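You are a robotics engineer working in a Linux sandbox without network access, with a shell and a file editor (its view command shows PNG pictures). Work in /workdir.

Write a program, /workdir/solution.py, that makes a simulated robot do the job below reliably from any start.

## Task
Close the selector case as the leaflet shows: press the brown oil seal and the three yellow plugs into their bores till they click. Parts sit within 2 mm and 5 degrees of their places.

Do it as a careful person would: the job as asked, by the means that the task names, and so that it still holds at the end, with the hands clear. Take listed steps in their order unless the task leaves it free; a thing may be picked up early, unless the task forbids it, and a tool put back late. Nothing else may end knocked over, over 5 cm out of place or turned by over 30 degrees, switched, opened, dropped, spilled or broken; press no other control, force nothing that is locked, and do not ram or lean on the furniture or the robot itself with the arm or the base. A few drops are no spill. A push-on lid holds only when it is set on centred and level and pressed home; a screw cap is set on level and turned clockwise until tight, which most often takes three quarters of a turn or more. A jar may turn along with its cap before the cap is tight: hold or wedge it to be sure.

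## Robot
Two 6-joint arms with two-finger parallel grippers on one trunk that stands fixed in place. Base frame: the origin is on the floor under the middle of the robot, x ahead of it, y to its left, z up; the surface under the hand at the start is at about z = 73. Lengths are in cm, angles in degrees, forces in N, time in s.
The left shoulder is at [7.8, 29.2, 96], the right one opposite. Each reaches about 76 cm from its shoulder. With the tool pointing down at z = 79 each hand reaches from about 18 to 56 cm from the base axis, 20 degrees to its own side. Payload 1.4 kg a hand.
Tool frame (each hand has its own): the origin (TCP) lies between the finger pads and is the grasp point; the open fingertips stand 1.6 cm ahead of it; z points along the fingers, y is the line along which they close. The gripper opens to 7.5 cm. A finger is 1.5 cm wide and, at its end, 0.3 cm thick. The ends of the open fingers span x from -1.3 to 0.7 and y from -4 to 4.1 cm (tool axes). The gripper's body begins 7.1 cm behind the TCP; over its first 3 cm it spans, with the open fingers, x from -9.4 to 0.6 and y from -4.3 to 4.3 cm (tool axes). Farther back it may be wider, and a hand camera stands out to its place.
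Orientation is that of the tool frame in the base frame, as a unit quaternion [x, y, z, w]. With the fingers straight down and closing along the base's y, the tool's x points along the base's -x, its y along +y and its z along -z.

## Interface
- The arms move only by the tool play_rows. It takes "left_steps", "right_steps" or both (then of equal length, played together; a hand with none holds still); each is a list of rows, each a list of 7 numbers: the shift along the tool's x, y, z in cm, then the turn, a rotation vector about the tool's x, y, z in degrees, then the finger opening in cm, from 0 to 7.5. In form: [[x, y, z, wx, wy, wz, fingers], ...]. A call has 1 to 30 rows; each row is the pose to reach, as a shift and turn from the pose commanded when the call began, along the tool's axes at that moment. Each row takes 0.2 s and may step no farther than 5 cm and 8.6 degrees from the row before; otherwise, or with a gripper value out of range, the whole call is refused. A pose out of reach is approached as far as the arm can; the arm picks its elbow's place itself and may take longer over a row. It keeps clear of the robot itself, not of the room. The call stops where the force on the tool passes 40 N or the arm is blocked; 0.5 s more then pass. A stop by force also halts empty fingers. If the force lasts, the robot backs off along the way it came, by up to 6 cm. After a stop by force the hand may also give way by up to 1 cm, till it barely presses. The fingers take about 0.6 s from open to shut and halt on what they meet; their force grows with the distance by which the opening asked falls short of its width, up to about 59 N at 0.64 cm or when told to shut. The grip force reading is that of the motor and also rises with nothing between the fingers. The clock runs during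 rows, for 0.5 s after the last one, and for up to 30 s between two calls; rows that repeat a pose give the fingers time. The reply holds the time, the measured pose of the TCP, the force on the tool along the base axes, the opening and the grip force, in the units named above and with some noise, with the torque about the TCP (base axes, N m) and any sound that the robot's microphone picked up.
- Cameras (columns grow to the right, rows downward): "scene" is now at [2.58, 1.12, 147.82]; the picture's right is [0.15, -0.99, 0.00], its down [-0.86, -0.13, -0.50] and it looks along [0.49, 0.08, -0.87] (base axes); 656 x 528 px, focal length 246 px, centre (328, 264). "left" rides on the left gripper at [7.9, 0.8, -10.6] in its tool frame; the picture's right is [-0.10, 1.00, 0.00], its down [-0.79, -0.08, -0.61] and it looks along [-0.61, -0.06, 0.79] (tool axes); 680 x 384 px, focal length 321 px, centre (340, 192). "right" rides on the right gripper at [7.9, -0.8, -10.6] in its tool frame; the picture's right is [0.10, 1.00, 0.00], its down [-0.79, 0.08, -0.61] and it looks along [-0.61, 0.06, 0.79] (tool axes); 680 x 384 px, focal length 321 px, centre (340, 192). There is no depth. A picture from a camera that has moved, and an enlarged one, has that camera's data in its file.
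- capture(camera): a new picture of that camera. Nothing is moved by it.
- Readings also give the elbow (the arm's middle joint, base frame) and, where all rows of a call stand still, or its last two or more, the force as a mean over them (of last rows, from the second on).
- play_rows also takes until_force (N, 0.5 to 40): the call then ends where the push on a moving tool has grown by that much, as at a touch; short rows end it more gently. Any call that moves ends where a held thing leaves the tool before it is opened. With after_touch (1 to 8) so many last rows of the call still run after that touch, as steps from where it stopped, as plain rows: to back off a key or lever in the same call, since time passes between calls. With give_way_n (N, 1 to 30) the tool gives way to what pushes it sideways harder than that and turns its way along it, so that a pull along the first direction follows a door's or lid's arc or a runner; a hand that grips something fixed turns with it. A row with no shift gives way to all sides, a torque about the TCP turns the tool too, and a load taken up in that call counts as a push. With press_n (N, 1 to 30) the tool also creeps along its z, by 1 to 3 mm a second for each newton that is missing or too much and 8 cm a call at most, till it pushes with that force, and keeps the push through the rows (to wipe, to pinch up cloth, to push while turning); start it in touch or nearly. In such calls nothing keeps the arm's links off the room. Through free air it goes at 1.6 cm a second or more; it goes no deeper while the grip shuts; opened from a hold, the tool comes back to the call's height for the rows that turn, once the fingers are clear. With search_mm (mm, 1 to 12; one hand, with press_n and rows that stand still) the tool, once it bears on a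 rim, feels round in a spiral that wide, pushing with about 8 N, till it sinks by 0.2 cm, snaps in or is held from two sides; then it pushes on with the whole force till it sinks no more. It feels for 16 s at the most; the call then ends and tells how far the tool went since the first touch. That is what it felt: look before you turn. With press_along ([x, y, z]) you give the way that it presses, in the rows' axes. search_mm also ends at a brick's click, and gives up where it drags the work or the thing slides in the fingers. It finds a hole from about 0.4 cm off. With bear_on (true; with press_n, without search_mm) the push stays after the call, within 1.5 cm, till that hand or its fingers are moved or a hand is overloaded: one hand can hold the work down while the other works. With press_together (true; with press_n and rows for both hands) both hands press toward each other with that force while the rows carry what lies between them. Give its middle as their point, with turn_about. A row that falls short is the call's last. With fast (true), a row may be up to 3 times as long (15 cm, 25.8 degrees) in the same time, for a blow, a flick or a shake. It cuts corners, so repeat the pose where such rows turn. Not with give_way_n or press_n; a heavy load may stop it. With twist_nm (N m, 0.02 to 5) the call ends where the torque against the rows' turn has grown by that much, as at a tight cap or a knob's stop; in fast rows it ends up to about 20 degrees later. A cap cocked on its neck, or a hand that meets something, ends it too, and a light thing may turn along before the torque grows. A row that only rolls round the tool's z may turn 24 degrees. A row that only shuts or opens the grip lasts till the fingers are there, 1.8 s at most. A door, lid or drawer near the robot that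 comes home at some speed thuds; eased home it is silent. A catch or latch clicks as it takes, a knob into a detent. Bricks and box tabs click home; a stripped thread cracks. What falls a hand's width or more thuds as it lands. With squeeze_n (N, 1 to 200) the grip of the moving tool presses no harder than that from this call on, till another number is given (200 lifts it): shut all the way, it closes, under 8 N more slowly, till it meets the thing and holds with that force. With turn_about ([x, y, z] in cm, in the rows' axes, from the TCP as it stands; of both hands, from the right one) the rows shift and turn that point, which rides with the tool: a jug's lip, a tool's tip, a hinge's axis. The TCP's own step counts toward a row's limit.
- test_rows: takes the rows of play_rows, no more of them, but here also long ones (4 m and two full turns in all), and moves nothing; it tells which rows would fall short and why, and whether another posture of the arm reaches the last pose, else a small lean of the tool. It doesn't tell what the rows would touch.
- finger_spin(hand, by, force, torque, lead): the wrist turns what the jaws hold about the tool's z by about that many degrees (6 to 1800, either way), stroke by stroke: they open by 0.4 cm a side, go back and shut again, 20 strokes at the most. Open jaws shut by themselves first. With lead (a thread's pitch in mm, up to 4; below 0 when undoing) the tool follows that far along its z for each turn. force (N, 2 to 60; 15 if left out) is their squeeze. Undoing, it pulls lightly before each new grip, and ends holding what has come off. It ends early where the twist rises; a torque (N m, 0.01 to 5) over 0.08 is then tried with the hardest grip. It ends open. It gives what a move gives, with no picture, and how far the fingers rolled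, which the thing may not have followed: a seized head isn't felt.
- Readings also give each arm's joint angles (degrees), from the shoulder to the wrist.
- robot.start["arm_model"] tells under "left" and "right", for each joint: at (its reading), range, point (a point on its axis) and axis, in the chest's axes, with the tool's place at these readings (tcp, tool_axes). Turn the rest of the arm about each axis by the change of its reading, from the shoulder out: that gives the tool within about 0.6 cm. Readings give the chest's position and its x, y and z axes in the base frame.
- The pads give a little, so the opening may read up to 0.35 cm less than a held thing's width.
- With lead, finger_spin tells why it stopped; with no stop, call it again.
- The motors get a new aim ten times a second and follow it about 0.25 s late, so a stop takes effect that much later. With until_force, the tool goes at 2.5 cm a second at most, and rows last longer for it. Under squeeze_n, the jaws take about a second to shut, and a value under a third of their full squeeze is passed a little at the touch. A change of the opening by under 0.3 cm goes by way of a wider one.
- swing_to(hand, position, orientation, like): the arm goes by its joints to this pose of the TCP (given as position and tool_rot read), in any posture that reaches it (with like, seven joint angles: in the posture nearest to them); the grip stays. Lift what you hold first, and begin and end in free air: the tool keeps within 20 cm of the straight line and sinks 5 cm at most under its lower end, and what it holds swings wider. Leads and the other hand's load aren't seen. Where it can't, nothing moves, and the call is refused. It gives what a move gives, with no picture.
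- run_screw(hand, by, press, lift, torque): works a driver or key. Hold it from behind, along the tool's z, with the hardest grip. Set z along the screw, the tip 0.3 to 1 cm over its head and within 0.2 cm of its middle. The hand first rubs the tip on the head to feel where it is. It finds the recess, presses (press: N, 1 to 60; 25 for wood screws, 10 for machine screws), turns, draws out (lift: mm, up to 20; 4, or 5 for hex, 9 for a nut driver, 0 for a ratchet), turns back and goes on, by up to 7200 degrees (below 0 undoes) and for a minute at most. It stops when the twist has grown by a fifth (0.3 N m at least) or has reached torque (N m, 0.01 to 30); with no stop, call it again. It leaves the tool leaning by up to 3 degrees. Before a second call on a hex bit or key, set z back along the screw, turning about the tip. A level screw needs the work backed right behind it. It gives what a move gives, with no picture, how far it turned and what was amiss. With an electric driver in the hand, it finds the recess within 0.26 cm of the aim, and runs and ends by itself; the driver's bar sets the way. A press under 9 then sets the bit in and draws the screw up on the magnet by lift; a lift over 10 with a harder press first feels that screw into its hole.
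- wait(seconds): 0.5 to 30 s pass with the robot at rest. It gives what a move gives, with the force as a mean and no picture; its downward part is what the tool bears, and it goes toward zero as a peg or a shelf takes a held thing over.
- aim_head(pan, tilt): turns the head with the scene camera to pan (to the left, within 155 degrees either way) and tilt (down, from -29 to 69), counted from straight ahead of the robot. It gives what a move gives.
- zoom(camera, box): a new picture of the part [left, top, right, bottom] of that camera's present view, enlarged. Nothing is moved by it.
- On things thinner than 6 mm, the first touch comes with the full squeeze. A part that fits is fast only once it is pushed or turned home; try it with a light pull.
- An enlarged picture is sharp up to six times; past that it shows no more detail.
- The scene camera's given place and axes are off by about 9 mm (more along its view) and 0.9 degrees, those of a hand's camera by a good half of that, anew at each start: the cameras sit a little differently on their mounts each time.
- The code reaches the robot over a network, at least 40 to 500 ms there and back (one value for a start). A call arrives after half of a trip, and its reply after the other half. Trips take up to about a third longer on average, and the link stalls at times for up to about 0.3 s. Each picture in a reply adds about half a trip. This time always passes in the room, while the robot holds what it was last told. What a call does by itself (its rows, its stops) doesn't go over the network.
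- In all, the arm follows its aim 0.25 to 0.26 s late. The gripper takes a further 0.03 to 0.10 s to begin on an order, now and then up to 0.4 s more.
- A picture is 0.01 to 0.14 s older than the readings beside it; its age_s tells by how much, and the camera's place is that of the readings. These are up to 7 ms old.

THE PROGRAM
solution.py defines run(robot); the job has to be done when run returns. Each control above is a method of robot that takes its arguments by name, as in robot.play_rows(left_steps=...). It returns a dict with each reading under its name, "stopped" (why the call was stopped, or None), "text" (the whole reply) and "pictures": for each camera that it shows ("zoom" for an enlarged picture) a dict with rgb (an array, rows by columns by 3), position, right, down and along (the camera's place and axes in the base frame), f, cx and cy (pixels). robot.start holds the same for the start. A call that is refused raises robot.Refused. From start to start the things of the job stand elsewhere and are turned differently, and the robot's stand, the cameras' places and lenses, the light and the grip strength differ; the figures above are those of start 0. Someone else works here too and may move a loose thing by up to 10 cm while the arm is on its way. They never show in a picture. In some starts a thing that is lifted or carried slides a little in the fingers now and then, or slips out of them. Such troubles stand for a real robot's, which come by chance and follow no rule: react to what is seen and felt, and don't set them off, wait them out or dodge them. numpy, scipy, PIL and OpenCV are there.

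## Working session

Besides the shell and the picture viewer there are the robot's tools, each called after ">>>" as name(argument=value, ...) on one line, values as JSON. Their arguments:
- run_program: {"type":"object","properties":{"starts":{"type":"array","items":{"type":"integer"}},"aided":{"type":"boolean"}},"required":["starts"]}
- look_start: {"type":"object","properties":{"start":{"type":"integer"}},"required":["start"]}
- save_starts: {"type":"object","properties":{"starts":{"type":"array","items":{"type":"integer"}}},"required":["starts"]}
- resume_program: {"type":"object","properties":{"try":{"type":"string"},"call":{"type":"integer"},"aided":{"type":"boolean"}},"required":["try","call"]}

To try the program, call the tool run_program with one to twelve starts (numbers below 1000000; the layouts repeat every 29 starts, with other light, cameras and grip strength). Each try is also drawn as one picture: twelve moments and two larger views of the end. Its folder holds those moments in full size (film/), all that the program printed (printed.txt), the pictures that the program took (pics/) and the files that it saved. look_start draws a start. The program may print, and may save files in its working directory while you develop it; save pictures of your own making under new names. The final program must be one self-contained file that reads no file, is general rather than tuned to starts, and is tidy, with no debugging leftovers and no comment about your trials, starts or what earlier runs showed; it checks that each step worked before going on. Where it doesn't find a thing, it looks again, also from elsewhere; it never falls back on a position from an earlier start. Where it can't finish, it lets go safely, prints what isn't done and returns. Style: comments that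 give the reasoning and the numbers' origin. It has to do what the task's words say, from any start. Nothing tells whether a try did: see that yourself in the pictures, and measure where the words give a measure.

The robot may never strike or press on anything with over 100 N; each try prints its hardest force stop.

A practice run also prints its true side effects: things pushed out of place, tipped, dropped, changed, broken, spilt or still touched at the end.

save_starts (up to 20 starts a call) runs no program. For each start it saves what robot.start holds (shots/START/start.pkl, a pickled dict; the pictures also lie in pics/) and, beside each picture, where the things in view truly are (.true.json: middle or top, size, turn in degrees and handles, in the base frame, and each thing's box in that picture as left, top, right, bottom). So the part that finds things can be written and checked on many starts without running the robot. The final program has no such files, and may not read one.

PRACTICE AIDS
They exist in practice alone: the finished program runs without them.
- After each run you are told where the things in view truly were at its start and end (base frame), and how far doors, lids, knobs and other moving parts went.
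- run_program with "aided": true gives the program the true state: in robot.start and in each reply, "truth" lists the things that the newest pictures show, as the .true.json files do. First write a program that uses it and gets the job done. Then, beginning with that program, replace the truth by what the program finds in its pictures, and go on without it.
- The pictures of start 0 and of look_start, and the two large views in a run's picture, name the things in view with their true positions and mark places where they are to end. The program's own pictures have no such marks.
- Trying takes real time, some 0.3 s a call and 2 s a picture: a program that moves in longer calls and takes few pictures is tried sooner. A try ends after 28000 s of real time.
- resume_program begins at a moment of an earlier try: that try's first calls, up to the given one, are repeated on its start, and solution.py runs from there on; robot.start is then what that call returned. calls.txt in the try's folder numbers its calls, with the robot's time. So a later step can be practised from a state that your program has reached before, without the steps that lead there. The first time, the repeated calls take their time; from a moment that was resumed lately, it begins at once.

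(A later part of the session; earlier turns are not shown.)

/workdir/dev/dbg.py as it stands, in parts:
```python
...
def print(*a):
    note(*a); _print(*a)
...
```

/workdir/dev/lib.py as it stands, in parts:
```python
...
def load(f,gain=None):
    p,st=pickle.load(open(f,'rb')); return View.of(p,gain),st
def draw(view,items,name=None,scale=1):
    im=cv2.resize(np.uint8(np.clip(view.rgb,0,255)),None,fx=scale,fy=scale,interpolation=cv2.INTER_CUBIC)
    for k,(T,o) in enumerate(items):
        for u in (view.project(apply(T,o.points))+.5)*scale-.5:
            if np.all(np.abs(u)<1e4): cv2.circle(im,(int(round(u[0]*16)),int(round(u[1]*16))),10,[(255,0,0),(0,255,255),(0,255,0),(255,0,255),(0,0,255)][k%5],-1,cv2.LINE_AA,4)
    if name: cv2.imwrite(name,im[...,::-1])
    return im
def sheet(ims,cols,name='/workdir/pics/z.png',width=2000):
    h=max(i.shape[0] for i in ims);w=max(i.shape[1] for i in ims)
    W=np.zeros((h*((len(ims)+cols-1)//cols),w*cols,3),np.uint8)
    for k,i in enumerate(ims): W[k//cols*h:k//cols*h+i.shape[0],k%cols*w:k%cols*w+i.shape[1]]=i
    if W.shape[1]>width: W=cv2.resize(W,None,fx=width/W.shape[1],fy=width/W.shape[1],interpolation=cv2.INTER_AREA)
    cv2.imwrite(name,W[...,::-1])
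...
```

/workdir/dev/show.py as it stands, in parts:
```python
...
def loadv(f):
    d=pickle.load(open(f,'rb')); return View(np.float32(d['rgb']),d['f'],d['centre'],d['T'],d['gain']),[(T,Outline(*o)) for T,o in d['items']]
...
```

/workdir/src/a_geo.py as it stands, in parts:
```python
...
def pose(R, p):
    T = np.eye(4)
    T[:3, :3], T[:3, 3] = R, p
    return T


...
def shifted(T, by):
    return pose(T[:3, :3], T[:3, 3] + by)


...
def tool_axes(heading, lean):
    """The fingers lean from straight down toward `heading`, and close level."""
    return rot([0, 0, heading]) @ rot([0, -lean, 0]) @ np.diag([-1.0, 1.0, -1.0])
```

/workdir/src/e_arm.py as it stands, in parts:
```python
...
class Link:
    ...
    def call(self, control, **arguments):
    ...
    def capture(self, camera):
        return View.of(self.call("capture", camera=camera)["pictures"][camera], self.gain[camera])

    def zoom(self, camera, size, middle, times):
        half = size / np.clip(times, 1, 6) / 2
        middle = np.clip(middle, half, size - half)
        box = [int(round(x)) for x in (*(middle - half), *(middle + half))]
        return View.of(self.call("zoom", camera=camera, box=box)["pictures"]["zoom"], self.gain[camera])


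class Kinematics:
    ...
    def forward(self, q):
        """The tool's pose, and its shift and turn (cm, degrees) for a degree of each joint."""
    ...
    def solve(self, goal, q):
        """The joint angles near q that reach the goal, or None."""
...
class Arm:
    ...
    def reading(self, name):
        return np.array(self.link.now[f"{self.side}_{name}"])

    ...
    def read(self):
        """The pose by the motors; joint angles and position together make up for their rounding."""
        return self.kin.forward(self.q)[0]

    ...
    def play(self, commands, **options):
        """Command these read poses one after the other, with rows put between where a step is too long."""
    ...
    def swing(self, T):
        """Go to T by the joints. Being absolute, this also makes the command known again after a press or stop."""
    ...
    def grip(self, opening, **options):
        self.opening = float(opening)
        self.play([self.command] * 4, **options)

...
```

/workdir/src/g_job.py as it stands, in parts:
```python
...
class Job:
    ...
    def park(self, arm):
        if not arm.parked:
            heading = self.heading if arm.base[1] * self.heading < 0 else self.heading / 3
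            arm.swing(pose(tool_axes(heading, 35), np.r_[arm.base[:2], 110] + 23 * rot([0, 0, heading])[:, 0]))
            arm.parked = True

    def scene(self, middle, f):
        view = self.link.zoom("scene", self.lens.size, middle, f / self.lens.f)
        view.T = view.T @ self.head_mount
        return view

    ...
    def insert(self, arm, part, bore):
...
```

```bash
cd /workdir; cat dev/mk.sh dev/dbg.py dev/sum.sh dev/ed.py dev/show.py dev/t14.py; head -70 runs/018_start2/log.txt | cut -c1-200
```

```text
#!/bin/bash
# dev build: with debug lines; "mk.sh final": without
cd /workdir
if [ "$1" = final ]; then cat src/[a-z]_*.py | grep -v '#DBG' > solution.py; else cat src/[a-z]_*.py dev/dbg.py $1 > solution.py; fi
python -c "import solution"

import pickle
np.set_printoptions(linewidth=200, suppress=True, precision=2)
_N = [0]
_print = print
def note(*a):
    with open("log.txt", "a") as f: _print(*a, file=f)
def print(*a):
    note(*a); _print(*a)
def keep(tag, view, *items):
    _N[0] += 1
    pickle.dump(dict(rgb=np.uint8(view.rgb), f=view.f, centre=view.centre, T=view.T, gain=view.gain, items=[(T, tuple(o)) for T, o in items]), open(f"v{_N[0]:03d}_{tag}.pkl", "wb"))
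    return _N[0]
def truth(job, z=76):
    for t in job.link.now.get("truth", []):
        if ("plug" in t["name"] or "seal" in t["name"]) and t["centre"][2] > z: note("    truth", t["name"], t["centre"], t["tilt"], t["foot_top_z"])
_call = Link.call
def _logged(self, control, **kw):
    r = _call(self, control, **kw); self.n = getattr(self, "n", 0) + 1
    extra = [l for l in r["text"].splitlines() if not l.startswith(("left", "right", "chest", "head pan", "time", "stops so far", "truth")) and l.strip()] if control not in ("zoom", "capture") else []
    if r.get("stopped") or extra: note("  !!", self.n, control, r.get("stopped"), extra)
    return r
Link.call = _logged
#!/bin/bash
for d in /workdir/runs/$1_start*; do echo "#### $d"; grep "TROUBLE\|!!\|^==\|NOT DONE\|^plan\|END\|rim press\|Error\|Traceback\|^leaflet\|WARN" $d/log.txt | sed "s/play_rows None \['heard: snap'\]/SNAP/; s/^  !! [0-9]* SNAP/SNAP/" | sed -E 's/([0-9]\.[0-9])[0-9]{3,}/\1/' | cut -c1-260 | tr '\n' '|' | sed 's/|==/\n==/g'; echo; done
def sub(f,a,b):
    f='/workdir/src/'+f if not f.startswith('/') else f
    s=open(f).read(); assert s.count(a)==1,(f,a,s.count(a)); open(f,'w').write(s.replace(a,b))
def between(f,a,b,new):
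    f='/workdir/src/'+f if not f.startswith('/') else f
    s=open(f).read(); assert s.count(a)==1,(f,a,s.count(a)); i=s.index(a); j=s.index(b,i) if b else len(s); open(f,'w').write(s[:i]+new+s[j:])
from lib import *
def loadv(f):
    d=pickle.load(open(f,'rb')); return View(np.float32(d['rgb']),d['f'],d['centre'],d['T'],d['gain']),[(T,Outline(*o)) for T,o in d['items']]
def pick(run,n): return glob.glob(f'/workdir/runs/{run}/v{int(n):03d}_*.pkl')[0]
if __name__=='__main__':
    run=sys.argv[1]; ims=[]
    for n in sys.argv[2:]:
        raw=n.endswith('r'); f=pick(run,n.rstrip('r')); v,it=loadv(f)
        im=draw(v,[] if raw else it); cv2.putText(im,n,(5,20),0,0.7,(0,255,0),2); ims.append(im)
    sheet(ims,3 if len(ims)>4 else 2)
from lib import *
lay=pickle.load(open('lay.pkl','rb'))
def spheres(w):
    f=[(0.1,0.1,1.2,0.5),(-0.5,0.2,0,1.1),(-1.1,0.5,-2,1.7),(-1.8,1.0,-4.5,2.4)]
    S=[(x,s*(w/2+y),z,r) for x,y,z,r in f for s in (-1,1)]
    S+=[(x,y,-9,2.4) for x in (-7.4,-4.4,-1.4) for y in (-3,0,3)]+[(-4.4,0,-13,3.5),(-4.4,0,-17,3.5),(4,0,-11.5,1.5),(8.5,0,-11.4,2.8)]
    return np.array(S)
def boxdist(P,T,lo,hi):
    L=apply(inv(T),P); d=np.maximum(np.array(lo)-L,L-np.array(hi))
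    return np.linalg.norm(np.maximum(d,0),axis=-1)+np.minimum(d.max(-1),0)
def truth(s):
    tr={}
    for f in glob.glob(f'../shots/{s}/pics/*.true.json'):
        for t in json.load(open(f))['things']:
            if 'plug' in t['name'] or 'seal' in t['name']: tr[tuple(t['centre'])]={'oil ':SEAL,'wide':WIDE,'narr':NARROW}[t['name'][:4]]
    return tr
def layout(s):
    v0,st=load(survey_dir(s)+'s0.pkl'); v,st=load(survey_dir(s)+'s1.pkl',v0.gain)
    C,L=lay[s]; cases=pickle.load(open('cases.pkl','rb')); v.T=C@inv(cases[s])@v.T
    sp=np.array([p for l,p in coloured_spots(v,C)]); tr=truth(s)
    e=np.median([min((p-c for p in sp),key=np.linalg.norm) for c in tr],0); e[2]=0
    return shifted(C,-e),shifted(L,-e),tr
if __name__=='__main__':
  for s in map(int,sys.argv[1:]):
    C,L,tr=layout(s); st=pickle.load(open(f'../shots/{s}/start.pkl','rb'))
    obst=[(C,(-9.1,-4.9,-8),(9.1,4.7,0)),(C,(-12.6,-7.9,-8),(11.5,7.7,-6.5)),(L@pose(rot([-29,0,0]),[0,0,0]),(-21,0,0),(21,1,31)),(np.eye(4),(-8,-41,86),(15,41,90)),(np.eye(4),(-999,-999,0),(999,999,73))]
    print(s,'case',C[:2,3],'leaf',(inv(C)@L)[:2,3])
    for c,part in tr.items():
        top=np.array([c[0],c[1],73+part.height]); S=spheres(2*part.radius+2)
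        res=[]
        for side in ('left','right'):
            K=Kinematics(st,side); d=top[:2]-K.points[0,:2]; r=np.linalg.norm(d); b=math.degrees(math.atan2(d[1],d[0]))
            if r>72: continue
            if apply(inv(C),top)[1]<6: continue
            for tau in (0,-10,10,-20,20,-30,30):
                best=[]
                for dh in range(-130,131,10):
                    for lam in range(-35,56,5):
                        R=rot([0,0,b+dh])@rot([tau,0,0])@tool_axes(0,lam)
                        G=pose(R,top-0.7*UP-R@[0.65 if lam>0 else -0.45,0,1.6])
                        P=apply(G,S[:,:3]); 
                        cl=min((boxdist(P,*o)-S[:,3])[(8 if i==4 else 0):].min() for i,o in enumerate(obst))
                        if cl<0.3: continue
                        q=K.solve(shifted(G,1.5*UP+0.5*np.r_[d/r,0]),np.array([b,60.,50,20,90,0]))
                        if q is not None: best.append((round(float(cl),1),dh,lam,int(q[2])))
                if best: res.append((side,int(r),tau,len(best),sorted(best)[-3:]))
                if best and tau==0: break
        if apply(inv(C),top)[1]>=6:
            print('  ',part.name,apply(inv(C),top)[:2])
            for x in res: print('       ',x)
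leaflet 1.00 [-10.02  10.93  -6.52] case [57.48  1.75 80.5 ] [ -0.     0.   -89.33]
== oil seal seal t=5
scene 1 oil seal 0.97 0.21 [49.23 21.59 74.21] in case [-19.94  -8.02  -6.3 ]
scene 3 narrow plug 0.92 0.11 [45.41 14.14 74.58] in case [-12.52 -12.    -5.8 ]
scene 4 wide plug 0.96 0.12 [43.87  1.07 74.74] in case [  0.52 -13.6   -5.8 ]
scene 7 narrow plug 0.95 0.12 [38.95  4.89 74.65] in case [ -3.35 -18.51  -5.8 ]
plan left -11 (30, True) cost 0.9
  case 8 0.99 0.12 shift [-1.41  0.23  0.24] twist [-1.02 -0.3   0.58] elbow 56
  case 9 0.98 0.12 shift [-1.4   0.23  0.24] twist [-0.99 -0.31  0.58] elbow 56
  part 10 0.62 0.25 [49.46 21.26 73.91] [-0.34 -0.02] in tool [ 0.13 -0.93 13.74] [-26.39   0.66 -50.85]
plan left -11 (35, True) cost 1.4
  part 11 0.87 0.29 [49.43 20.99 73.86] [ 0.28 -0.4 ] in tool [ 1.03 -0.32  2.38] [-33.26  -0.33 -46.65]
  grasp err [0.02 0.32 1.41]
  part 12 0.79 0.29 [49.4  20.99 73.88] [ 0.41 -0.49] in tool [ 0.3  -0.11  1.2 ] [-33.29  -0.38 -46.63]
  grasp err [0.1  0.11 0.03]
  width 3.86 52.8
  part 13 0.74 0.26 [49.45 21.04 73.86] [ 0.48 -0.3 ] in tool [0.27 0.   1.23] [-33.35  -0.14 -46.59]
  part 14 0.63 0.29 [49.04 21.21 85.66] [ 1.39 -0.57] in tool [0.27 0.   1.22] [-33.21  -0.19 -46.69]
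  part 15 0.65 0.28 [57.49  6.74 87.3 ] [-0.81  0.43] in tool [0.26 0.   1.23] [-33.23  -0.14 -46.67]
  case 16 0.96 0.10 shift [-1.27  0.78  0.41] twist [-1.02 -0.42  0.55] elbow 66
  part 17 0.58 0.38 [57.71  7.41 83.52] [0.07 0.32] in tool [ 0.26 -0.    1.24] [-33.27  -0.06 -46.65]
  offset [0.18 0.55 1.82] tilt 0.3 clicks 0 F [2.3, 0.6, 3.2] [-1.1, 1.3, 1.9]
  case 18 0.96 0.09 shift [-1.26  0.8   0.39] twist [-1.03 -0.36  0.59] elbow 67
  part 19 0.61 0.28 [57.57  6.83 82.33] [-0.1   0.05] in tool [0.28 0.   1.22] [-33.27  -0.11 -46.64]
  offset [ 0.04 -0.02  0.63] tilt 0.1 clicks 0 F [1.2, 0.3, 3.3] [-0.1, 0.9, 0.0]
 press 7
  case 20 0.97 0.09 shift [-1.26  0.83  0.47] twist [-0.97 -0.39  0.52] elbow 68
  part 21 0.54 0.24 [57.54  6.85 81.17] [ 0.16 -0.22] in tool [0.32 0.01 1.16] [-33.65  -0.1  -46.37]
  offset [ 0.02  0.01 -0.53] tilt 0.3 clicks 0 F [-0.8, 1.4, 8.2] [-1.4, 2.1, -0.2]
 press 16
    truth oil seal [58.7, 6.2, 80.5] 0 [79.9, 81.2]
  case 22 0.98 0.09 shift [-1.28  0.86  0.59] twist [-0.99 -0.44  0.53] elbow 68
  part 23 0.53 0.26 [57.6   6.82 81.15] [ 0.27 -0.2 ] in tool [0.28 0.01 1.21] [-33.83  -0.   -46.25]
  offset [ 0.07 -0.02 -0.55] tilt 0.3 clicks 0 F [-4.3, 3.7, 17.2] [0.0, 0.9, 0.4]
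  case 24 0.93 0.11 shift [-1.23  0.66  0.28] twist [-1.03 -0.38  0.38] elbow 44
  part 25 0.76 0.21 [57.57  6.84 81.1 ] [0.1  0.02] in tool [-0.27  0.14  5.58] [-23.13   0.08 -52.42]
  offset [ 0.04 -0.01 -0.6 ] tilt 0.1 clicks 0 F [-8.5, 3.0, -1.0] [-0.2, 0.7, 0.6]
    truth oil seal [58.7, 6.2, 80.5] 0 [79.9, 81.1]
  case 26 0.97 0.08 shift [-1.26  0.79  0.39] twist [-1.   -0.36  0.58] elbow 66
  rim err [-0.09  0.07  1.11]
 rim press 16
  !! 57 play_rows None ['heard: snap']
F [-3.3  3.  14.2]
  !! 61 play_rows None ['heard: pop']
  case 28 0.94 0.10 shift [-1.26  0.59  0.28] twist [-1.05 -0.44  0.41] elbow 45
  part 29 0.81 0.20 [57.52  6.88 81.09] [0.04 0.  ] in tool [-0.53  0.06  5.6 ] [-22.71   0.24 -52.6 ]
  offset [-0.01  0.03 -0.61] tilt 0.0 clicks 1 F [-12.1, 5.5, -1.8] [-0.6, 1.3, 0.0]
    truth oil seal [58.7, 6.2, 80.5] 0 [79.9, 81.1]
== wide plug wide t=98
scene 31 narrow plug 0.92 0.11 [45.39 14.14 74.6 ] in case [-12.52 -12.    -5.8 ]
scene 32 wide plug 0.96 0.11 [43.87  1.07 74.75] in case [  0.52 -13.6   -5.8 ]
scene 35 narrow plug 0.94 0.10 [38.94  4.89 74.68] in case [ -3.35 -18.51  -5.8 ]
plan left -37 (35, True) cost 1.9
  part 36 0.91 0.17 [44.18  1.24 74.64] [-0.34  0.58] in tool [ 1.89  0.27 13.93] [-32.09   0.1  -47.47]
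plan left -37 (35, True) cost 2.0
  part 37 0.95 0.14 [43.92  0.99 74.62] [-0.08  0.42] in tool [ 0.96 -0.32  2.28] [-32.79   0.43 -46.99]
  grasp err [0.02 0.32 1.41]
  part 38 0.91 0.19 [43.95  0.95 74.61] [-0.26  0.45] in tool [-0.12 -0.05  1.1 ] [-32.32   0.26 -47.31]
  grasp err [-0.17  0.05 -0.17]
  part 39 0.96 0.20 [43.92  0.95 74.59] [-0.16  0.44] in tool [ 0.2  -0.04  1.15] [-32.62   0.11 -47.11]
  grasp err [0.05 0.04 0.05]
  width 3.24 53.3
  part 40 0.81 0.20 [43.98  0.98 74.6 ] [-0.28  0.41] in tool [0.17 0.01 1.13] [-32.68   0.2  -47.06]
  part 41 0.88 0.18 [43.74  1.36 85.86] [ 1.13 -0.44] in tool [0.18 0.01 1.12] [-32.73   0.32 -47.03]
  part 42 0.85 0.20 [55.6   0.68 87.94] [-0.88  0.75] in tool [0.17 0.01 1.14] [-32.71   0.31 -47.04]
  case 43 0.93 0.10 shift [-1.17  0.72  0.32] twist [-1.17 -0.23  0.58] elbow 59
  part 44 0.80 0.14 [55.7   0.9  83.99] [-0.17  0.01] in tool [0.18 0.01 1.12] [-32.7    0.3  -47.04]
  offset [0.11 0.09 1.79] tilt 0.2 clicks 1 F [1.8, -0.1, 3.5] [-0.1, 0.6, -0.2]
  case 45 0.95 0.10 shift [-1.2   0.72  0.31] twist [-1.09 -0.2   0.61] elbow 60
  part 46 0.73 0.13 [55.59  0.92 82.6 ] [ 0.32 -0.07] in tool [0.18 0.01 1.13] [-32.69   0.26 -47.05]
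```

```bash
cd /workdir; ls runs/018_start2 | head -20; sed -n 50,70p runs/018_start2/calls.txt | cut -c1-400; grep -l pop runs/*/log.txt; grep -n "pop" runs/*/log.txt | cut -c1-200; cat runs/018_start2/printed.txt | cut -c1-300 | tail -30
```

```text
calls.txt
film
film.png
log.txt
pics
printed.txt
solution.py
v001_scene.pkl
v002_scene.pkl
v003_scene.pkl
v004_scene.pkl
v005_scene.pkl
v006_scene.pkl
v007_scene.pkl
v008_case.pkl
v009_case.pkl
v010_part.pkl
v011_part.pkl
v012_part.pkl
v013_part.pkl
50 73.6 s wait
51 73.6 s capture
52 74.0 s zoom
53 78.0 s play_rows
54 79.3 s play_rows
55 82.5 s play_rows
56 82.6 s capture
57 85.9 s play_rows
58 86.0 s zoom
59 88.2 s play_rows
60 89.3 s play_rows
61 90.5 s play_rows
62 91.4 s play_rows
63 92.4 s swing_to
64 93.6 s wait
65 93.7 s capture
66 94.1 s zoom
67 95.5 s play_rows
68 97.2 s swing_to
69 98.4 s wait
70 98.5 s zoom
runs/018_start2/log.txt
runs/018_start2/log.txt:44:  !! 61 play_rows None ['heard: pop']
```

```bash
cd /workdir; dev/sum.sh 018
```

```text
#### /workdir/runs/018_start10
leaflet 1.00 [-7.59 13.94 -6.57] case [54.56  0.78 80.5 ] [  0.   -0.  -91.4]
== oil seal seal t=6|plan left -44 (25, True) cost 0.5|plan left -44 (25, True) cost 0.5| rim press 16|SNAP
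== wide plug wide t=118|plan left -17 (25, True) cost 0.3|plan left -18 (25, True) cost 0.3|SNAP
== narrow plug far t=174|plan right 67 (30, np.True_) cost 3.1|plan right 43 (30, np.True_) cost 1.3|plan right 43 (30, True) cost 0.9|SNAP
== narrow plug near t=260|plan right 67 (25, True) cost 2.3|plan right 67 (25, True) cost 2.6|WARN part 86 0.13|WARN part 87 0.22|TROUBLE the right camera does not show the narrow plug where it should be|plan right 18 (25, True) cost 0.6|plan right 17 (25, True) cost 0.5|SNAP|END ['seal', 'wide', 'far', 'near'] t=336|
#### /workdir/runs/018_start11
leaflet 1.00 [ 5.26 18.12 -6.54] case [52.21 -4.85 80.5 ] [  0.     0.   -90.05]
== oil seal seal t=6|plan left -7 (25, np.True_) cost 1.0|plan left 22 (30, True) cost 2.0| rim press 16|SNAP
== wide plug wide t=108|plan left -17 (35, True) cost 1.5|plan left -17 (35, True) cost 1.5|SNAP
== narrow plug far t=183|plan right 48 (25, True) cost 0.8|plan right 29 (25, True) cost 0.3|plan right 29 (25, True) cost 0.3|SNAP
== narrow plug near t=272|plan right 48 (30, True) cost 1.1|plan right 48 (30, True) cost 1.1|SNAP|END ['seal', 'wide', 'far', 'near'] t=329|
#### /workdir/runs/018_start12
leaflet 1.00 [-12.42  17.83  -6.62] case [51.65  1.12 80.5 ] [ -0.    -0.   -89.89]
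== oil seal seal t=7|plan left -30 (25, True) cost 0.4|plan left -30 (25, True) cost 0.4| rim press 16|SNAP
== wide plug wide t=137|plan left -35 (25, True) cost 1.3|plan left -45 (25, True) cost 1.5|SNAP
== narrow plug far t=202|plan right 8 (25, np.True_) cost 1.0|plan right 8 (25, np.True_) cost 0.9|plan right 8 (30, True) cost 0.9|SNAP
== narrow plug near t=290|plan right 8 (25, True) cost 0.5|plan right 9 (25, True) cost 0.5|SNAP|END ['seal', 'wide', 'far', 'near'] t=355|
#### /workdir/runs/018_start2
leaflet 1.00 [-10.02  10.93  -6.52] case [57.48  1.75 80.5 ] [ -0.     0.   -89.33]
== oil seal seal t=5|plan left -11 (30, True) cost 0.9|plan left -11 (35, True) cost 1.4| rim press 16|SNAP|  !! 61 play_rows None ['heard: pop']
== wide plug wide t=98|plan left -37 (35, True) cost 1.9|plan left -37 (35, True) cost 2.0|SNAP
== narrow plug far t=172|plan right 38 (40, True) cost 2.4|plan right 47 (40, True) cost 2.0|plan right 48 (35, np.True_) cost 1.9|SNAP
== narrow plug near t=250|plan right 38 (30, True) cost 1.6|plan right 49 (30, True) cost 1.1|SNAP|END ['seal', 'wide', 'far', 'near'] t=322|
#### /workdir/runs/018_start4
leaflet 1.00 [-2.3  16.64 -6.53] case [53.37 -3.55 80.5 ] [ -0.    -0.   -89.67]
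== oil seal seal t=5|plan left -35 (30, True) cost 0.9|plan left -34 (30, True) cost 0.9|WARN part 11 0.17|WARN part 12 0.28|TROUBLE the left camera does not show the oil seal where it should be|plan left -11 (30, True) cost 1.6|plan left -10 (30, True) cost 1.6| rim press 16|SNAP
== wide plug wide t=154|plan left -13 (40, True) cost 2.1|plan left -14 (40, True) cost 2.1|SNAP
== narrow plug far t=221|plan right 1 (25, np.True_) cost 0.5|plan right 14 (25, np.True_) cost 0.4|plan right 14 (25, True) cost 0.4|SNAP
== narrow plug near t=318|plan right 1 (25, True) cost 0.5|plan right 1 (25, True) cost 0.5|SNAP|END ['seal', 'wide', 'far', 'near'] t=392|
#### /workdir/runs/018_start5
leaflet 0.87 [10.94 18.54 -6.65] case [ 39.13 -36.11  80.5 ] [   0.      0.   -134.24]
== oil seal seal t=6|plan right 27 (25, True) cost 0.3|plan right 29 (25, True) cost 0.3| rim press 16|SNAP
== wide plug wide t=96|plan right 83 (25, True) cost 2.5|plan right 80 (25, True) cost 2.5|SNAP
== narrow plug far t=152|plan right 32 (25, True) cost 1.8|plan right -22 (5, True) cost 3.9|plan right 31 (25, True) cost 1.8|SNAP
== narrow plug near t=204|plan right -22 (5, True) cost 3.9|plan right -22 (5, True) cost 4.9|SNAP|END ['seal', 'wide', 'far', 'near'] t=263|
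#### /workdir/runs/018_start6
leaflet 0.96 [-3.29 10.07 -6.65] case [ 54.39 -10.58  80.5 ] [ -0.     0.   -89.97]
== oil seal seal t=9|plan right 34 (25, True) cost 0.4|plan right 34 (25, np.True_) cost 0.7| rim press 16|SNAP
== wide plug wide t=129|plan left -20 (40, np.True_) cost 2.7|plan left -21 (40, np.True_) cost 2.4|SNAP
== narrow plug far t=227|plan right 44 (25, True) cost 1.8|plan right -7 (25, True) cost 0.5|plan right -7 (25, True) cost 0.5|SNAP
== narrow plug near t=312|plan right 44 (25, True) cost 1.8|plan right 64 (25, True) cost 2.5|SNAP|END ['seal', 'wide', 'far', 'near'] t=378|
#### /workdir/runs/018_start7
leaflet 1.00 [ 9.72 14.26 -6.51] case [51.09 -1.9  80.5 ] [  0.     0.   -88.47]
== oil seal seal t=6|plan left -9 (25, True) cost 0.3|plan left -8 (25, np.True_) cost 0.6|WARN part 24 0.25| rim press 16|SNAP
== wide plug wide t=111|plan left -12 (35, True) cost 1.6|plan left -12 (35, True) cost 1.6|SNAP
== narrow plug far t=177|plan right 34 (25, True) cost 1.2|plan right 1 (25, True) cost 0.5|plan right 1 (25, True) cost 0.4|SNAP
== narrow plug near t=247|plan right 34 (25, True) cost 1.2|plan right 34 (25, True) cost 1.1|SNAP|END ['seal', 'wide', 'far', 'near'] t=307|
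```

```bash
cd /workdir/dev; python show.py 018_start2 25r 27r 28r 29r; ls ../runs/018_start2/film ../runs/018_start2/pics | head -40
```

```text
../runs/018_start2/film:
00_0s.png
01_25s.png
02_48s.png
03_67s.png
04_86s.png
05_111s.png
06_133s.png
07_160s.png
08_196s.png
09_234s.png
10_276s.png
11_322s.png

../runs/018_start2/pics:
000_left.json
000_left.png
000_right.json
000_right.png
000_scene.json
000_scene.png
005_zoom.json
005_zoom.png
006_zoom.json
006_zoom.png
008_zoom.json
008_zoom.png
009_zoom.json
009_zoom.png
010_zoom.json
010_zoom.png
011_zoom.json
011_zoom.png
012_left.json
012_left.png
016_left.json
016_left.png
019_left.json
019_left.png
023_zoom.json
```

View /workdir/pics/z.png

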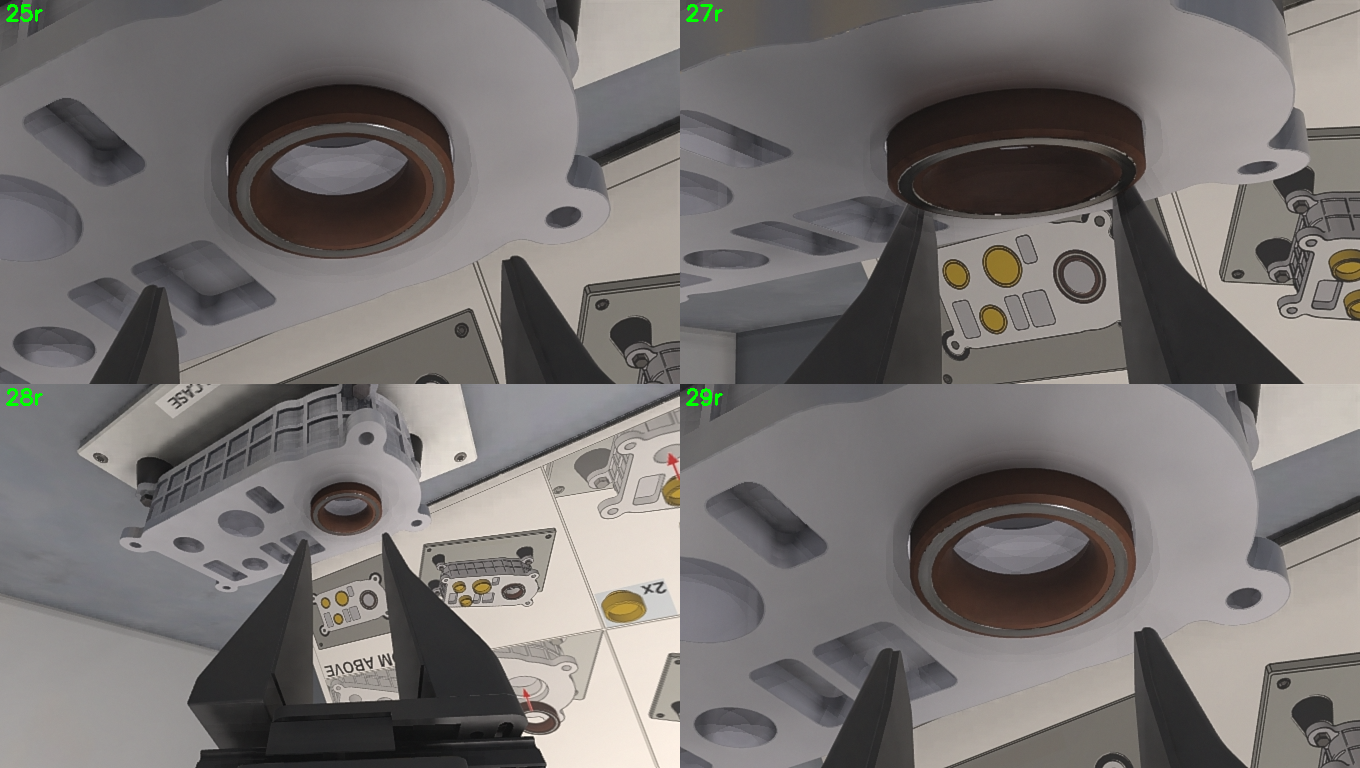

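```bash
cd /workdir; cp solution.py /tmp/dev_solution.py; cat > solution.py <<'E'
def show(r,tag):
    print(tag, {k:r[k] for k in ("time","left_position","left_tool_rot","left_ft_force","left_ft_torque","left_width","left_finger_force") if k in r}, [ (t["name"],t["centre"],t["tilt"],t["foot_top_z"]) for t in r.get("truth",[]) if "seal" in t["name"]])
    print(r.get("text","")[-300:])
def run(robot):
    show(robot.start,"start")
    r=robot.zoom(camera="left",box=[220,100,460,236]); show(r,"zoom")
    r=robot.wait(seconds=1.0); show(r,"wait")
    r=robot.capture(camera="left"); show(r,"cap")
E
```

```text
(no output)
```

>>> resume_program(try="018_start2", call=60, aided=true)

```text
start 2: the program ran to its end; ended at 91 s after 3 calls; force stops 0; side effects: sl seal is still touched; picture: runs/019_start2/film.png
truly, at the start (base frame, cm): oil seal middle [50.6, 20.9, 73.6], turned -10.0 degrees; wide bore plug middle [45.1, 0.6, 73.8], turned 1.0 degrees; narrow bore plug middle [46.7, 13.5, 73.8], turned -176.0 degrees; narrow bore plug middle [40.2, 4.4, 73.8], turned -108.0 degrees; star knob middle [52.8, 40.7, 74.0], turned -90.0 degrees; star knob middle [60.3, 40.7, 74.0], turned -90.0 degrees
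truly, at the end (base frame, cm): oil seal middle [58.7, 6.2, 80.5], turned -23.0 degrees; wide bore plug middle [45.1, 0.6, 73.8], turned 1.0 degrees; narrow bore plug middle [46.7, 13.5, 73.8], turned -176.0 degrees; narrow bore plug middle [40.2, 4.4, 73.8], turned -108.0 degrees; leaflet middle [79.4, 12.3, 86.3], turned -83.0 degrees; star knob middle [60.3, 40.7, 74.0], turned -90.0 degrees; star knob middle [52.8, 40.7, 74.0], turned -90.0 degrees
truly, parts that move: yellow tilting fixture turns from 0 (shut) to 40 (open) degrees: -0 at the start, -0 to -0 on the way, -0 at the end
start {'time': 88.9, 'left_position': [59.53, 5.72, 82.18], 'left_tool_rot': [0.196, 0.926, -0.075, 0.314], 'left_ft_force': [0.2, 0.9, 0.8], 'left_ft_torque': [-0.13, -0.11, -0.09], 'left_width': 3.29, 'left_finger_force': 0.7} [('oil seal', [58.7, 6.2, 80.5], 0, [79.9, 81.1])]
0
right_joint angles: [10.4, -25.3, 0.0, 99.5, 71.3, 90.6, 0.7]
right_elbow: [-3.14, -31.65, 119.87]
left joints allow a turn about the tool's z of: [120.0, -120.0]
chest position: [0.01, -0.0, 96.02]
chest axes: [[1.0, 0.0, -0.0001], [0.0, 1.0, 0.0], [0.0001, 0.0, 1.0]]
head pan, tilt: [10.2, 56.7]
zoom {} [('oil seal', [58.7, 6.2, 80.5], 0, [79.9, 81.1])]
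2.82 times; it has an f, cx and cy of its own
wait {'time': 90.5, 'left_position': [59.49, 5.73, 82.2], 'left_tool_rot': [0.197, 0.926, -0.076, 0.314], 'left_ft_force': [0.1, 1.7, -0.1], 'left_ft_torque': [-0.07, -0.15, -0.1], 'left_width': 3.29, 'left_finger_force': 1.2} [('oil seal', [58.7, 6.2, 80.5], 0, [79.9, 81.1])]
e: [-0.03, 0.08, -0.06]
right_width: 7.51
right_finger_force: 0.1
right_joint angles: [10.4, -25.3, 0.0, 99.5, 71.3, 90.6, 0.7]
right_elbow: [-3.14, -31.65, 119.87]
chest position: [0.01, -0.0, 96.02]
chest axes: [[1.0, 0.0, -0.0001], [0.0, 1.0, 0.0], [0.0001, 0.0, 1.0]]
head pan, tilt: [10.2, 56.7]
cap {} [('oil seal', [58.7, 6.2, 80.5], 0, [79.9, 81.1])]
taken
```

>>> resume_program(try="018_start2", call=61, aided=true)

```text
start 2: the program ran to its end; ended at 92 s after 3 calls; force stops 0; side effects: none; picture: runs/020_start2/film.png
truly, at the start (base frame, cm): oil seal middle [50.6, 20.9, 73.6], turned -10.0 degrees; wide bore plug middle [45.1, 0.6, 73.8], turned 1.0 degrees; narrow bore plug middle [46.7, 13.5, 73.8], turned -176.0 degrees; narrow bore plug middle [40.2, 4.4, 73.8], turned -108.0 degrees; star knob middle [52.8, 40.7, 74.0], turned -90.0 degrees; star knob middle [60.3, 40.7, 74.0], turned -90.0 degrees
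truly, at the end (base frame, cm): oil seal middle [58.7, 6.2, 80.5], turned -23.0 degrees; wide bore plug middle [45.1, 0.6, 73.8], turned 1.0 degrees; narrow bore plug middle [46.7, 13.5, 73.8], turned -176.0 degrees; narrow bore plug middle [40.2, 4.4, 73.8], turned -108.0 degrees; leaflet middle [79.4, 12.3, 86.3], turned -83.0 degrees; star knob middle [60.3, 40.7, 74.0], turned -90.0 degrees; star knob middle [52.8, 40.7, 74.0], turned -90.0 degrees
start {'time': 90.0, 'left_position': [57.31, 6.73, 83.14], 'left_tool_rot': [0.199, 0.943, -0.063, 0.26], 'left_ft_force': [-0.3, 1.1, -3.8], 'left_ft_torque': [-0.1, -0.09, -0.08], 'left_width': 3.27, 'left_finger_force': 0.1} [('oil seal', [58.7, 6.2, 80.5], 0, [79.9, 81.1])]
orce: 0.0
right_joint angles: [10.4, -25.3, 0.0, 99.5, 71.3, 90.6, 0.7]
right_elbow: [-3.14, -31.65, 119.87]
left joints allow a turn about the tool's z of: [120.0, -120.0]
chest position: [0.0, -0.0, 96.02]
chest axes: [[1.0, 0.0, 0.0], [0.0, 1.0, 0.0], [0.0, 0.0, 1.0]]
head pan, tilt: [10.2, 56.7]
zoom {} [('oil seal', [58.7, 6.2, 80.5], 0, [79.9, 81.1])]
2.82 times; it has an f, cx and cy of its own
wait {'time': 91.7, 'left_position': [57.22, 6.75, 83.16], 'left_tool_rot': [0.199, 0.943, -0.063, 0.258], 'left_ft_force': [-0.6, 0.7, -4.6], 'left_ft_torque': [-0.07, -0.09, -0.09], 'left_width': 3.27, 'left_finger_force': 0.1} [('oil seal', [58.7, 6.2, 80.5], 0, [79.9, 81.1])]
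_ft_torque: [0.01, 0.08, -0.07]
right_width: 7.51
right_finger_force: 0.0
right_joint angles: [10.4, -25.3, 0.0, 99.5, 71.3, 90.6, 0.7]
right_elbow: [-3.14, -31.65, 119.87]
chest position: [0.0, -0.0, 96.02]
chest axes: [[1.0, 0.0, 0.0], [0.0, 1.0, 0.0], [0.0, 0.0, 1.0]]
head pan, tilt: [10.2, 56.7]
cap {} [('oil seal', [58.7, 6.2, 80.5], 0, [79.9, 81.1])]
taken
```

>>> resume_program(try="018_start2", call=59, aided=true)

```text
start 2: the program ran to its end; ended at 89 s after 3 calls; force stops 0; side effects: none; picture: runs/021_start2/film.png
truly, at the start (base frame, cm): oil seal middle [50.6, 20.9, 73.6], turned -10.0 degrees; wide bore plug middle [45.1, 0.6, 73.8], turned 1.0 degrees; narrow bore plug middle [46.7, 13.5, 73.8], turned -176.0 degrees; narrow bore plug middle [40.2, 4.4, 73.8], turned -108.0 degrees; star knob middle [52.8, 40.7, 74.0], turned -90.0 degrees; star knob middle [60.3, 40.7, 74.0], turned -90.0 degrees
truly, at the end (base frame, cm): oil seal middle [58.7, 6.2, 80.5], turned -23.0 degrees; wide bore plug middle [45.1, 0.6, 73.8], turned 1.0 degrees; narrow bore plug middle [46.7, 13.5, 73.8], turned -176.0 degrees; narrow bore plug middle [40.2, 4.4, 73.8], turned -108.0 degrees; leaflet middle [79.4, 12.3, 86.3], turned -83.0 degrees; star knob middle [60.3, 40.7, 74.0], turned -90.0 degrees; star knob middle [52.8, 40.7, 74.0], turned -90.0 degrees
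truly, parts that move: yellow tilting fixture turns from 0 (shut) to 40 (open) degrees: -0 at the start, -0 to -0 on the way, -0 at the end
start {'time': 87.8, 'left_position': [59.7, 5.59, 81.8], 'left_tool_rot': [0.197, 0.923, -0.078, 0.321], 'left_ft_force': [-2.0, 2.4, 8.5], 'left_ft_torque': [-0.21, -0.06, -0.15], 'left_width': 3.27, 'left_finger_force': 0.1} [('oil seal', [58.7, 6.2, 80.5], 0, [79.9, 81.1])]
joint angles: [10.4, -25.3, 0.0, 99.4, 71.3, 90.6, 0.7]
right_elbow: [-2.96, -31.57, 119.75]
left joints allow a turn about the tool's z of: [120.0, -120.0]
chest position: [-0.02, 0.01, 96.02]
chest axes: [[1.0, 0.0, 0.0003], [0.0, 1.0, -0.0001], [-0.0003, 0.0001, 1.0]]
head pan, tilt: [10.2, 56.7]
zoom {} [('oil seal', [58.7, 6.2, 80.5], 0, [79.9, 81.1])]
2.82 times; it has an f, cx and cy of its own
wait {'time': 89.4, 'left_position': [59.7, 5.59, 81.8], 'left_tool_rot': [0.197, 0.923, -0.078, 0.321], 'left_ft_force': [-2.1, 1.9, 6.9], 'left_ft_torque': [-0.18, -0.03, -0.17], 'left_width': 3.27, 'left_finger_force': 0.1} [('oil seal', [58.7, 6.2, 80.5], 0, [79.9, 81.1])]
e: [0.01, 0.09, -0.07]
right_width: 7.51
right_finger_force: 0.0
right_joint angles: [10.4, -25.3, 0.0, 99.5, 71.3, 90.6, 0.7]
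right_elbow: [-2.96, -31.57, 119.75]
chest position: [-0.02, -0.0, 96.02]
chest axes: [[1.0, 0.0, 0.0002], [0.0, 1.0, 0.0], [-0.0002, 0.0, 1.0]]
head pan, tilt: [10.2, 56.7]
cap {} [('oil seal', [58.7, 6.2, 80.5], 0, [79.9, 81.1])]
taken
```

```bash
cd /workdir; cat > dev/x3.py <<'E'

def run(robot):
    job = Job(robot)
    for arm in job.arms:
        job.park(arm)
    arm = job.arms[0]
    arm.grip(0)
    data = []
    for p, h, lean in (([38, 29, 78], 0, 25), ([42, 20, 78], -30, 40)):
        T = pose(tool_axes(h, lean), p)
        arm.swing(T)
        for d in ([0,0,-1],[0,0,-2],[0,0,-3],[0,0,-4],[0,0,-5],[0,0,-6],[0,0,-7],[0,0.7,-7],[0,-0.7,-7],[-1,0,-7],[-2,0,-7],[0,0,-4],[0,0,0],[0,2,0],[0,-2,0],[2,0,2]):
            arm.play([shifted(T, d)] * 4)
            r = job.link.call("wait", seconds=1.0)
            qc = arm.kin.solve(arm.command, arm.q)
            J = arm.kin.forward(arm.q)[1]
            tau = (J[:3].T / 100 * 180 / np.pi) @ arm.reading("ft_force") + J[3:].T @ arm.reading("ft_torque")
            print(d, "pos", arm.read[:3, 3], "F", arm.reading("ft_force"), "dq", qc - arm.q, "tau", -tau)
            data.append((qc - arm.q, -tau))
    dq, tau = map(np.array, zip(*data))
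    print("K", (tau * np.radians(dq)).sum(0) / (np.radians(dq) ** 2).sum(0))
    for j in range(6): print(j, np.polyfit(np.radians(dq[:, j]), tau[:, j], 1))
E
dev/mk.sh dev/x3.py; python - <<'E'
import json,glob
for f in glob.glob('/workdir/shots/0/pics/*scene.true.json'):
    for t in json.load(open(f))['things']: print(t['name'],t['centre'])
E
```

```text
oil seal [33.4, 7.9, 73.6]
wide bore plug [50.1, 20.4, 73.8]
narrow bore plug [51.4, -16.9, 73.8]
narrow bore plug [37.3, -1.7, 73.8]
star knob [47.8, 40.7, 74.0]
star knob [55.3, 40.7, 74.0]
```

>>> run_program(starts=[0], aided=true)

```text
start 0: the program crashed; ended at 34 s after 20 calls; force stops 1, the hardest at 44 N; side effects: none; picture: runs/022_start0/film.png
truly, at the start (base frame, cm): oil seal middle [33.4, 7.9, 73.6], turned 95.0 degrees; wide bore plug middle [50.1, 20.4, 73.8], turned 8.0 degrees; narrow bore plug middle [51.4, -16.9, 73.8], turned 69.0 degrees; narrow bore plug middle [37.3, -1.7, 73.8], turned -67.0 degrees; star knob middle [47.8, 40.7, 74.0], turned -90.0 degrees; star knob middle [55.3, 40.7, 74.0], turned -90.0 degrees
truly, at the end (base frame, cm): oil seal middle [33.4, 7.9, 73.6], turned 95.0 degrees; wide bore plug middle [50.1, 20.4, 73.8], turned 8.0 degrees; narrow bore plug middle [51.4, -16.9, 73.8], turned 69.0 degrees; narrow bore plug middle [37.3, -1.7, 73.8], turned -67.0 degrees; star knob middle [47.8, 40.7, 74.0], turned -90.0 degrees; star knob middle [55.3, 40.7, 74.0], turned -90.0 degrees; yellow tilting fixture middle [53.1, 61.8, 79.5], turned to -0.0 degrees (shut 0.0, open 40.0)
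truly, parts that move: yellow tilting fixture turns from 0 (shut) to 40 (open) degrees: -0 at the start, -0 to -0 on the way, -0 at the end
[0, 0, -1] pos [38.39 29.08 77.68] F [0.1 1.1 4.2] dq [ 0.29  1.06  0.64 -1.07  0.44  0.72] tau [ 0.26  1.18  0.85  0.18 -0.12  0.13]
[0, 0, -2] pos [38.41 29.04 76.66] F [-0.2  0.7  3.9] dq [ 0.23  1.05  0.6  -1.01  0.42  0.62] tau [ 0.14  1.06  0.65  0.12 -0.08  0.1 ]
[0, 0, -3] pos [38.39 29.04 75.71] F [0.6 1.6 3.5] dq [ 0.23  1.25  0.49 -1.09  0.42  0.62] tau [ 0.45  1.03  0.8   0.2  -0.25  0.14]
[0, 0, -4] pos [38.39 29.03 74.64] F [1.4 0.7 4.2] dq [ 0.21  1.13  0.45 -0.97  0.43  0.62] tau [ 0.17  1.47  1.33  0.49 -0.13  0.11]
[0, 0, -5] pos [38.38 29.04 74.32] F [-4.9  0.6 16.7] dq [ 0.19  2.74  0.55 -2.74  0.34  0.62] tau [ 0.07  3.83  0.75 -0.27  0.03  0.06]
[0, 0, -6] pos [38.41 29.03 74.24] F [-10.4   1.5  31.6] dq [ 0.17  4.93  0.59 -4.93  0.35  0.62] tau [ 0.28  7.17  1.03 -0.61 -0.09  0.11]
Traceback (most recent call last):
  File "solution.py", line 1107, in run
    arm.play([shifted(T, d)] * 4)
    ~~~~~~~~^^^^^^^^^^^^^^^^^^^^^
  File "solution.py", line 559, in play
    self.check(reply)
    ~~~~~~~~~~^^^^^^^
  File "solution.py", line 574, in check
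    raise Trouble(f"the {self.side} arm was stopped: {reply['stopped']}")
<run_path>.Trouble: the left arm was stopped: stopped in row 3 (left hand): the force on the tool passed its limit at 44 N (the readings are from after the stop); the commanded pose is now the measured one
```

```bash
cd /workdir/dev; cat > /tmp/rim.py <<'E'
import sys; sys.path.insert(0,'/workdir/dev')
from show import *
ims=[]
for f in sorted(glob.glob('/workdir/runs/018_*/v*_rim.pkl')):
    v,it=loadv(f); im=draw(v,[]); cv2.putText(im,f.split('/')[-2],(5,20),0,0.7,(0,255,0),2); ims.append(im)
sheet(ims,3)
E
python /tmp/rim.py; grep -h -A3 "rim press" ../runs/018_*/log.txt | grep "^F"; grep -h -B3 "rim press" ../runs/018_*/log.txt | grep "rim err"; grep -A6 "press 16" ../runs/018_*/log.txt | grep "truth oil"
```

```text
F [ 0.8  1.4 17.4]
F [ 0.6  0.7 17.2]
F [ 0.6  0.7 18.2]
F [-3.3  3.  14.2]
F [ 0.7  0.3 17.2]
F [-5.1 -1.7 20.1]
F [ 2.3 -0.7 16.5]
F [-2.6  3.8 15.8]
  rim err [-0.23 -0.01  0.91]
  rim err [0.01 0.05 0.88]
  rim err [0.02 0.11 1.38]
  rim err [-0.1   0.03  0.88]
  rim err [0.13 0.18 1.36]
  rim err [-0.03  0.03  0.92]
  rim err [-0.09  0.07  1.11]
  rim err [ 0.01 -0.17  1.06]
  rim err [-0.16  0.03  0.59]
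  rim err [ 0.17 -0.16  1.25]
  rim err [ 0.01 -0.02  0.97]
  rim err [0.08 0.06 1.34]
  rim err [0.31 0.18 1.42]
  rim err [ 0.13 -0.01  1.21]
../runs/018_start10/log.txt-    truth oil seal [53.7, 6.2, 80.7] 1 [80.0, 81.3]
../runs/018_start10/log.txt-    truth oil seal [53.7, 6.2, 80.5] 0 [79.9, 81.1]
../runs/018_start10/log.txt-    truth oil seal [53.7, 6.2, 80.5] 0 [79.9, 81.1]
../runs/018_start10/log.txt-    truth oil seal [53.7, 6.2, 80.5] 0 [79.9, 81.1]
../runs/018_start11/log.txt-    truth oil seal [53.7, 1.2, 80.6] 0 [80.0, 81.2]
../runs/018_start11/log.txt-    truth oil seal [53.7, 1.2, 80.5] 0 [79.9, 81.1]
../runs/018_start11/log.txt-    truth oil seal [53.7, 1.2, 80.5] 0 [79.9, 81.1]
../runs/018_start11/log.txt-    truth oil seal [53.7, 1.2, 80.5] 0 [79.9, 81.1]
../runs/018_start12/log.txt-    truth oil seal [53.7, 6.2, 80.6] 0 [80.0, 81.2]
../runs/018_start12/log.txt-    truth oil seal [53.7, 6.2, 80.5] 0 [79.9, 81.1]
../runs/018_start12/log.txt-    truth oil seal [53.7, 6.2, 80.5] 0 [79.9, 81.1]
../runs/018_start12/log.txt-    truth oil seal [53.7, 6.2, 80.5] 0 [79.9, 81.1]
../runs/018_start2/log.txt-    truth oil seal [58.7, 6.2, 80.5] 0 [79.9, 81.2]
../runs/018_start2/log.txt-    truth oil seal [58.7, 6.2, 80.5] 0 [79.9, 81.1]
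../runs/018_start2/log.txt-    truth oil seal [58.7, 6.2, 80.5] 0 [79.9, 81.1]
../runs/018_start4/log.txt-    truth oil seal [53.7, 1.2, 80.7] 1 [80.0, 81.4]
../runs/018_start4/log.txt-    truth oil seal [53.7, 1.2, 80.5] 0 [79.9, 81.1]
../runs/018_start4/log.txt-    truth oil seal [53.7, 1.2, 80.5] 0 [79.9, 81.1]
../runs/018_start4/log.txt-    truth oil seal [53.7, 1.2, 80.5] 0 [79.9, 81.1]
../runs/018_start5/log.txt-    truth oil seal [42.4, -33.6, 80.5] 0 [79.9, 81.1]
../runs/018_start5/log.txt-    truth oil seal [42.4, -33.6, 80.5] 0 [79.9, 81.1]
../runs/018_start5/log.txt-    truth oil seal [42.4, -33.6, 80.5] 0 [79.9, 81.1]
../runs/018_start5/log.txt-    truth oil seal [42.4, -33.6, 80.5] 0 [79.9, 81.1]
../runs/018_start6/log.txt-    truth oil seal [53.7, -3.8, 80.6] 1 [80.0, 81.3]
../runs/018_start6/log.txt-    truth oil seal [53.7, -3.8, 80.5] 0 [79.9, 81.1]
../runs/018_start6/log.txt-    truth oil seal [53.7, -3.8, 80.5] 0 [79.9, 81.1]
../runs/018_start6/log.txt-    truth oil seal [53.7, -3.8, 80.5] 0 [79.9, 81.1]
../runs/018_start7/log.txt-    truth oil seal [53.8, 1.2, 80.9] 1 [80.2, 81.5]
../runs/018_start7/log.txt-    truth oil seal [53.7, 1.2, 80.5] 0 [79.9, 81.1]
../runs/018_start7/log.txt-    truth oil seal [53.7, 1.2, 80.5] 0 [79.9, 81.1]
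../runs/018_start7/log.txt-    truth oil seal [53.7, 1.2, 80.5] 0 [79.9, 81.1]
```

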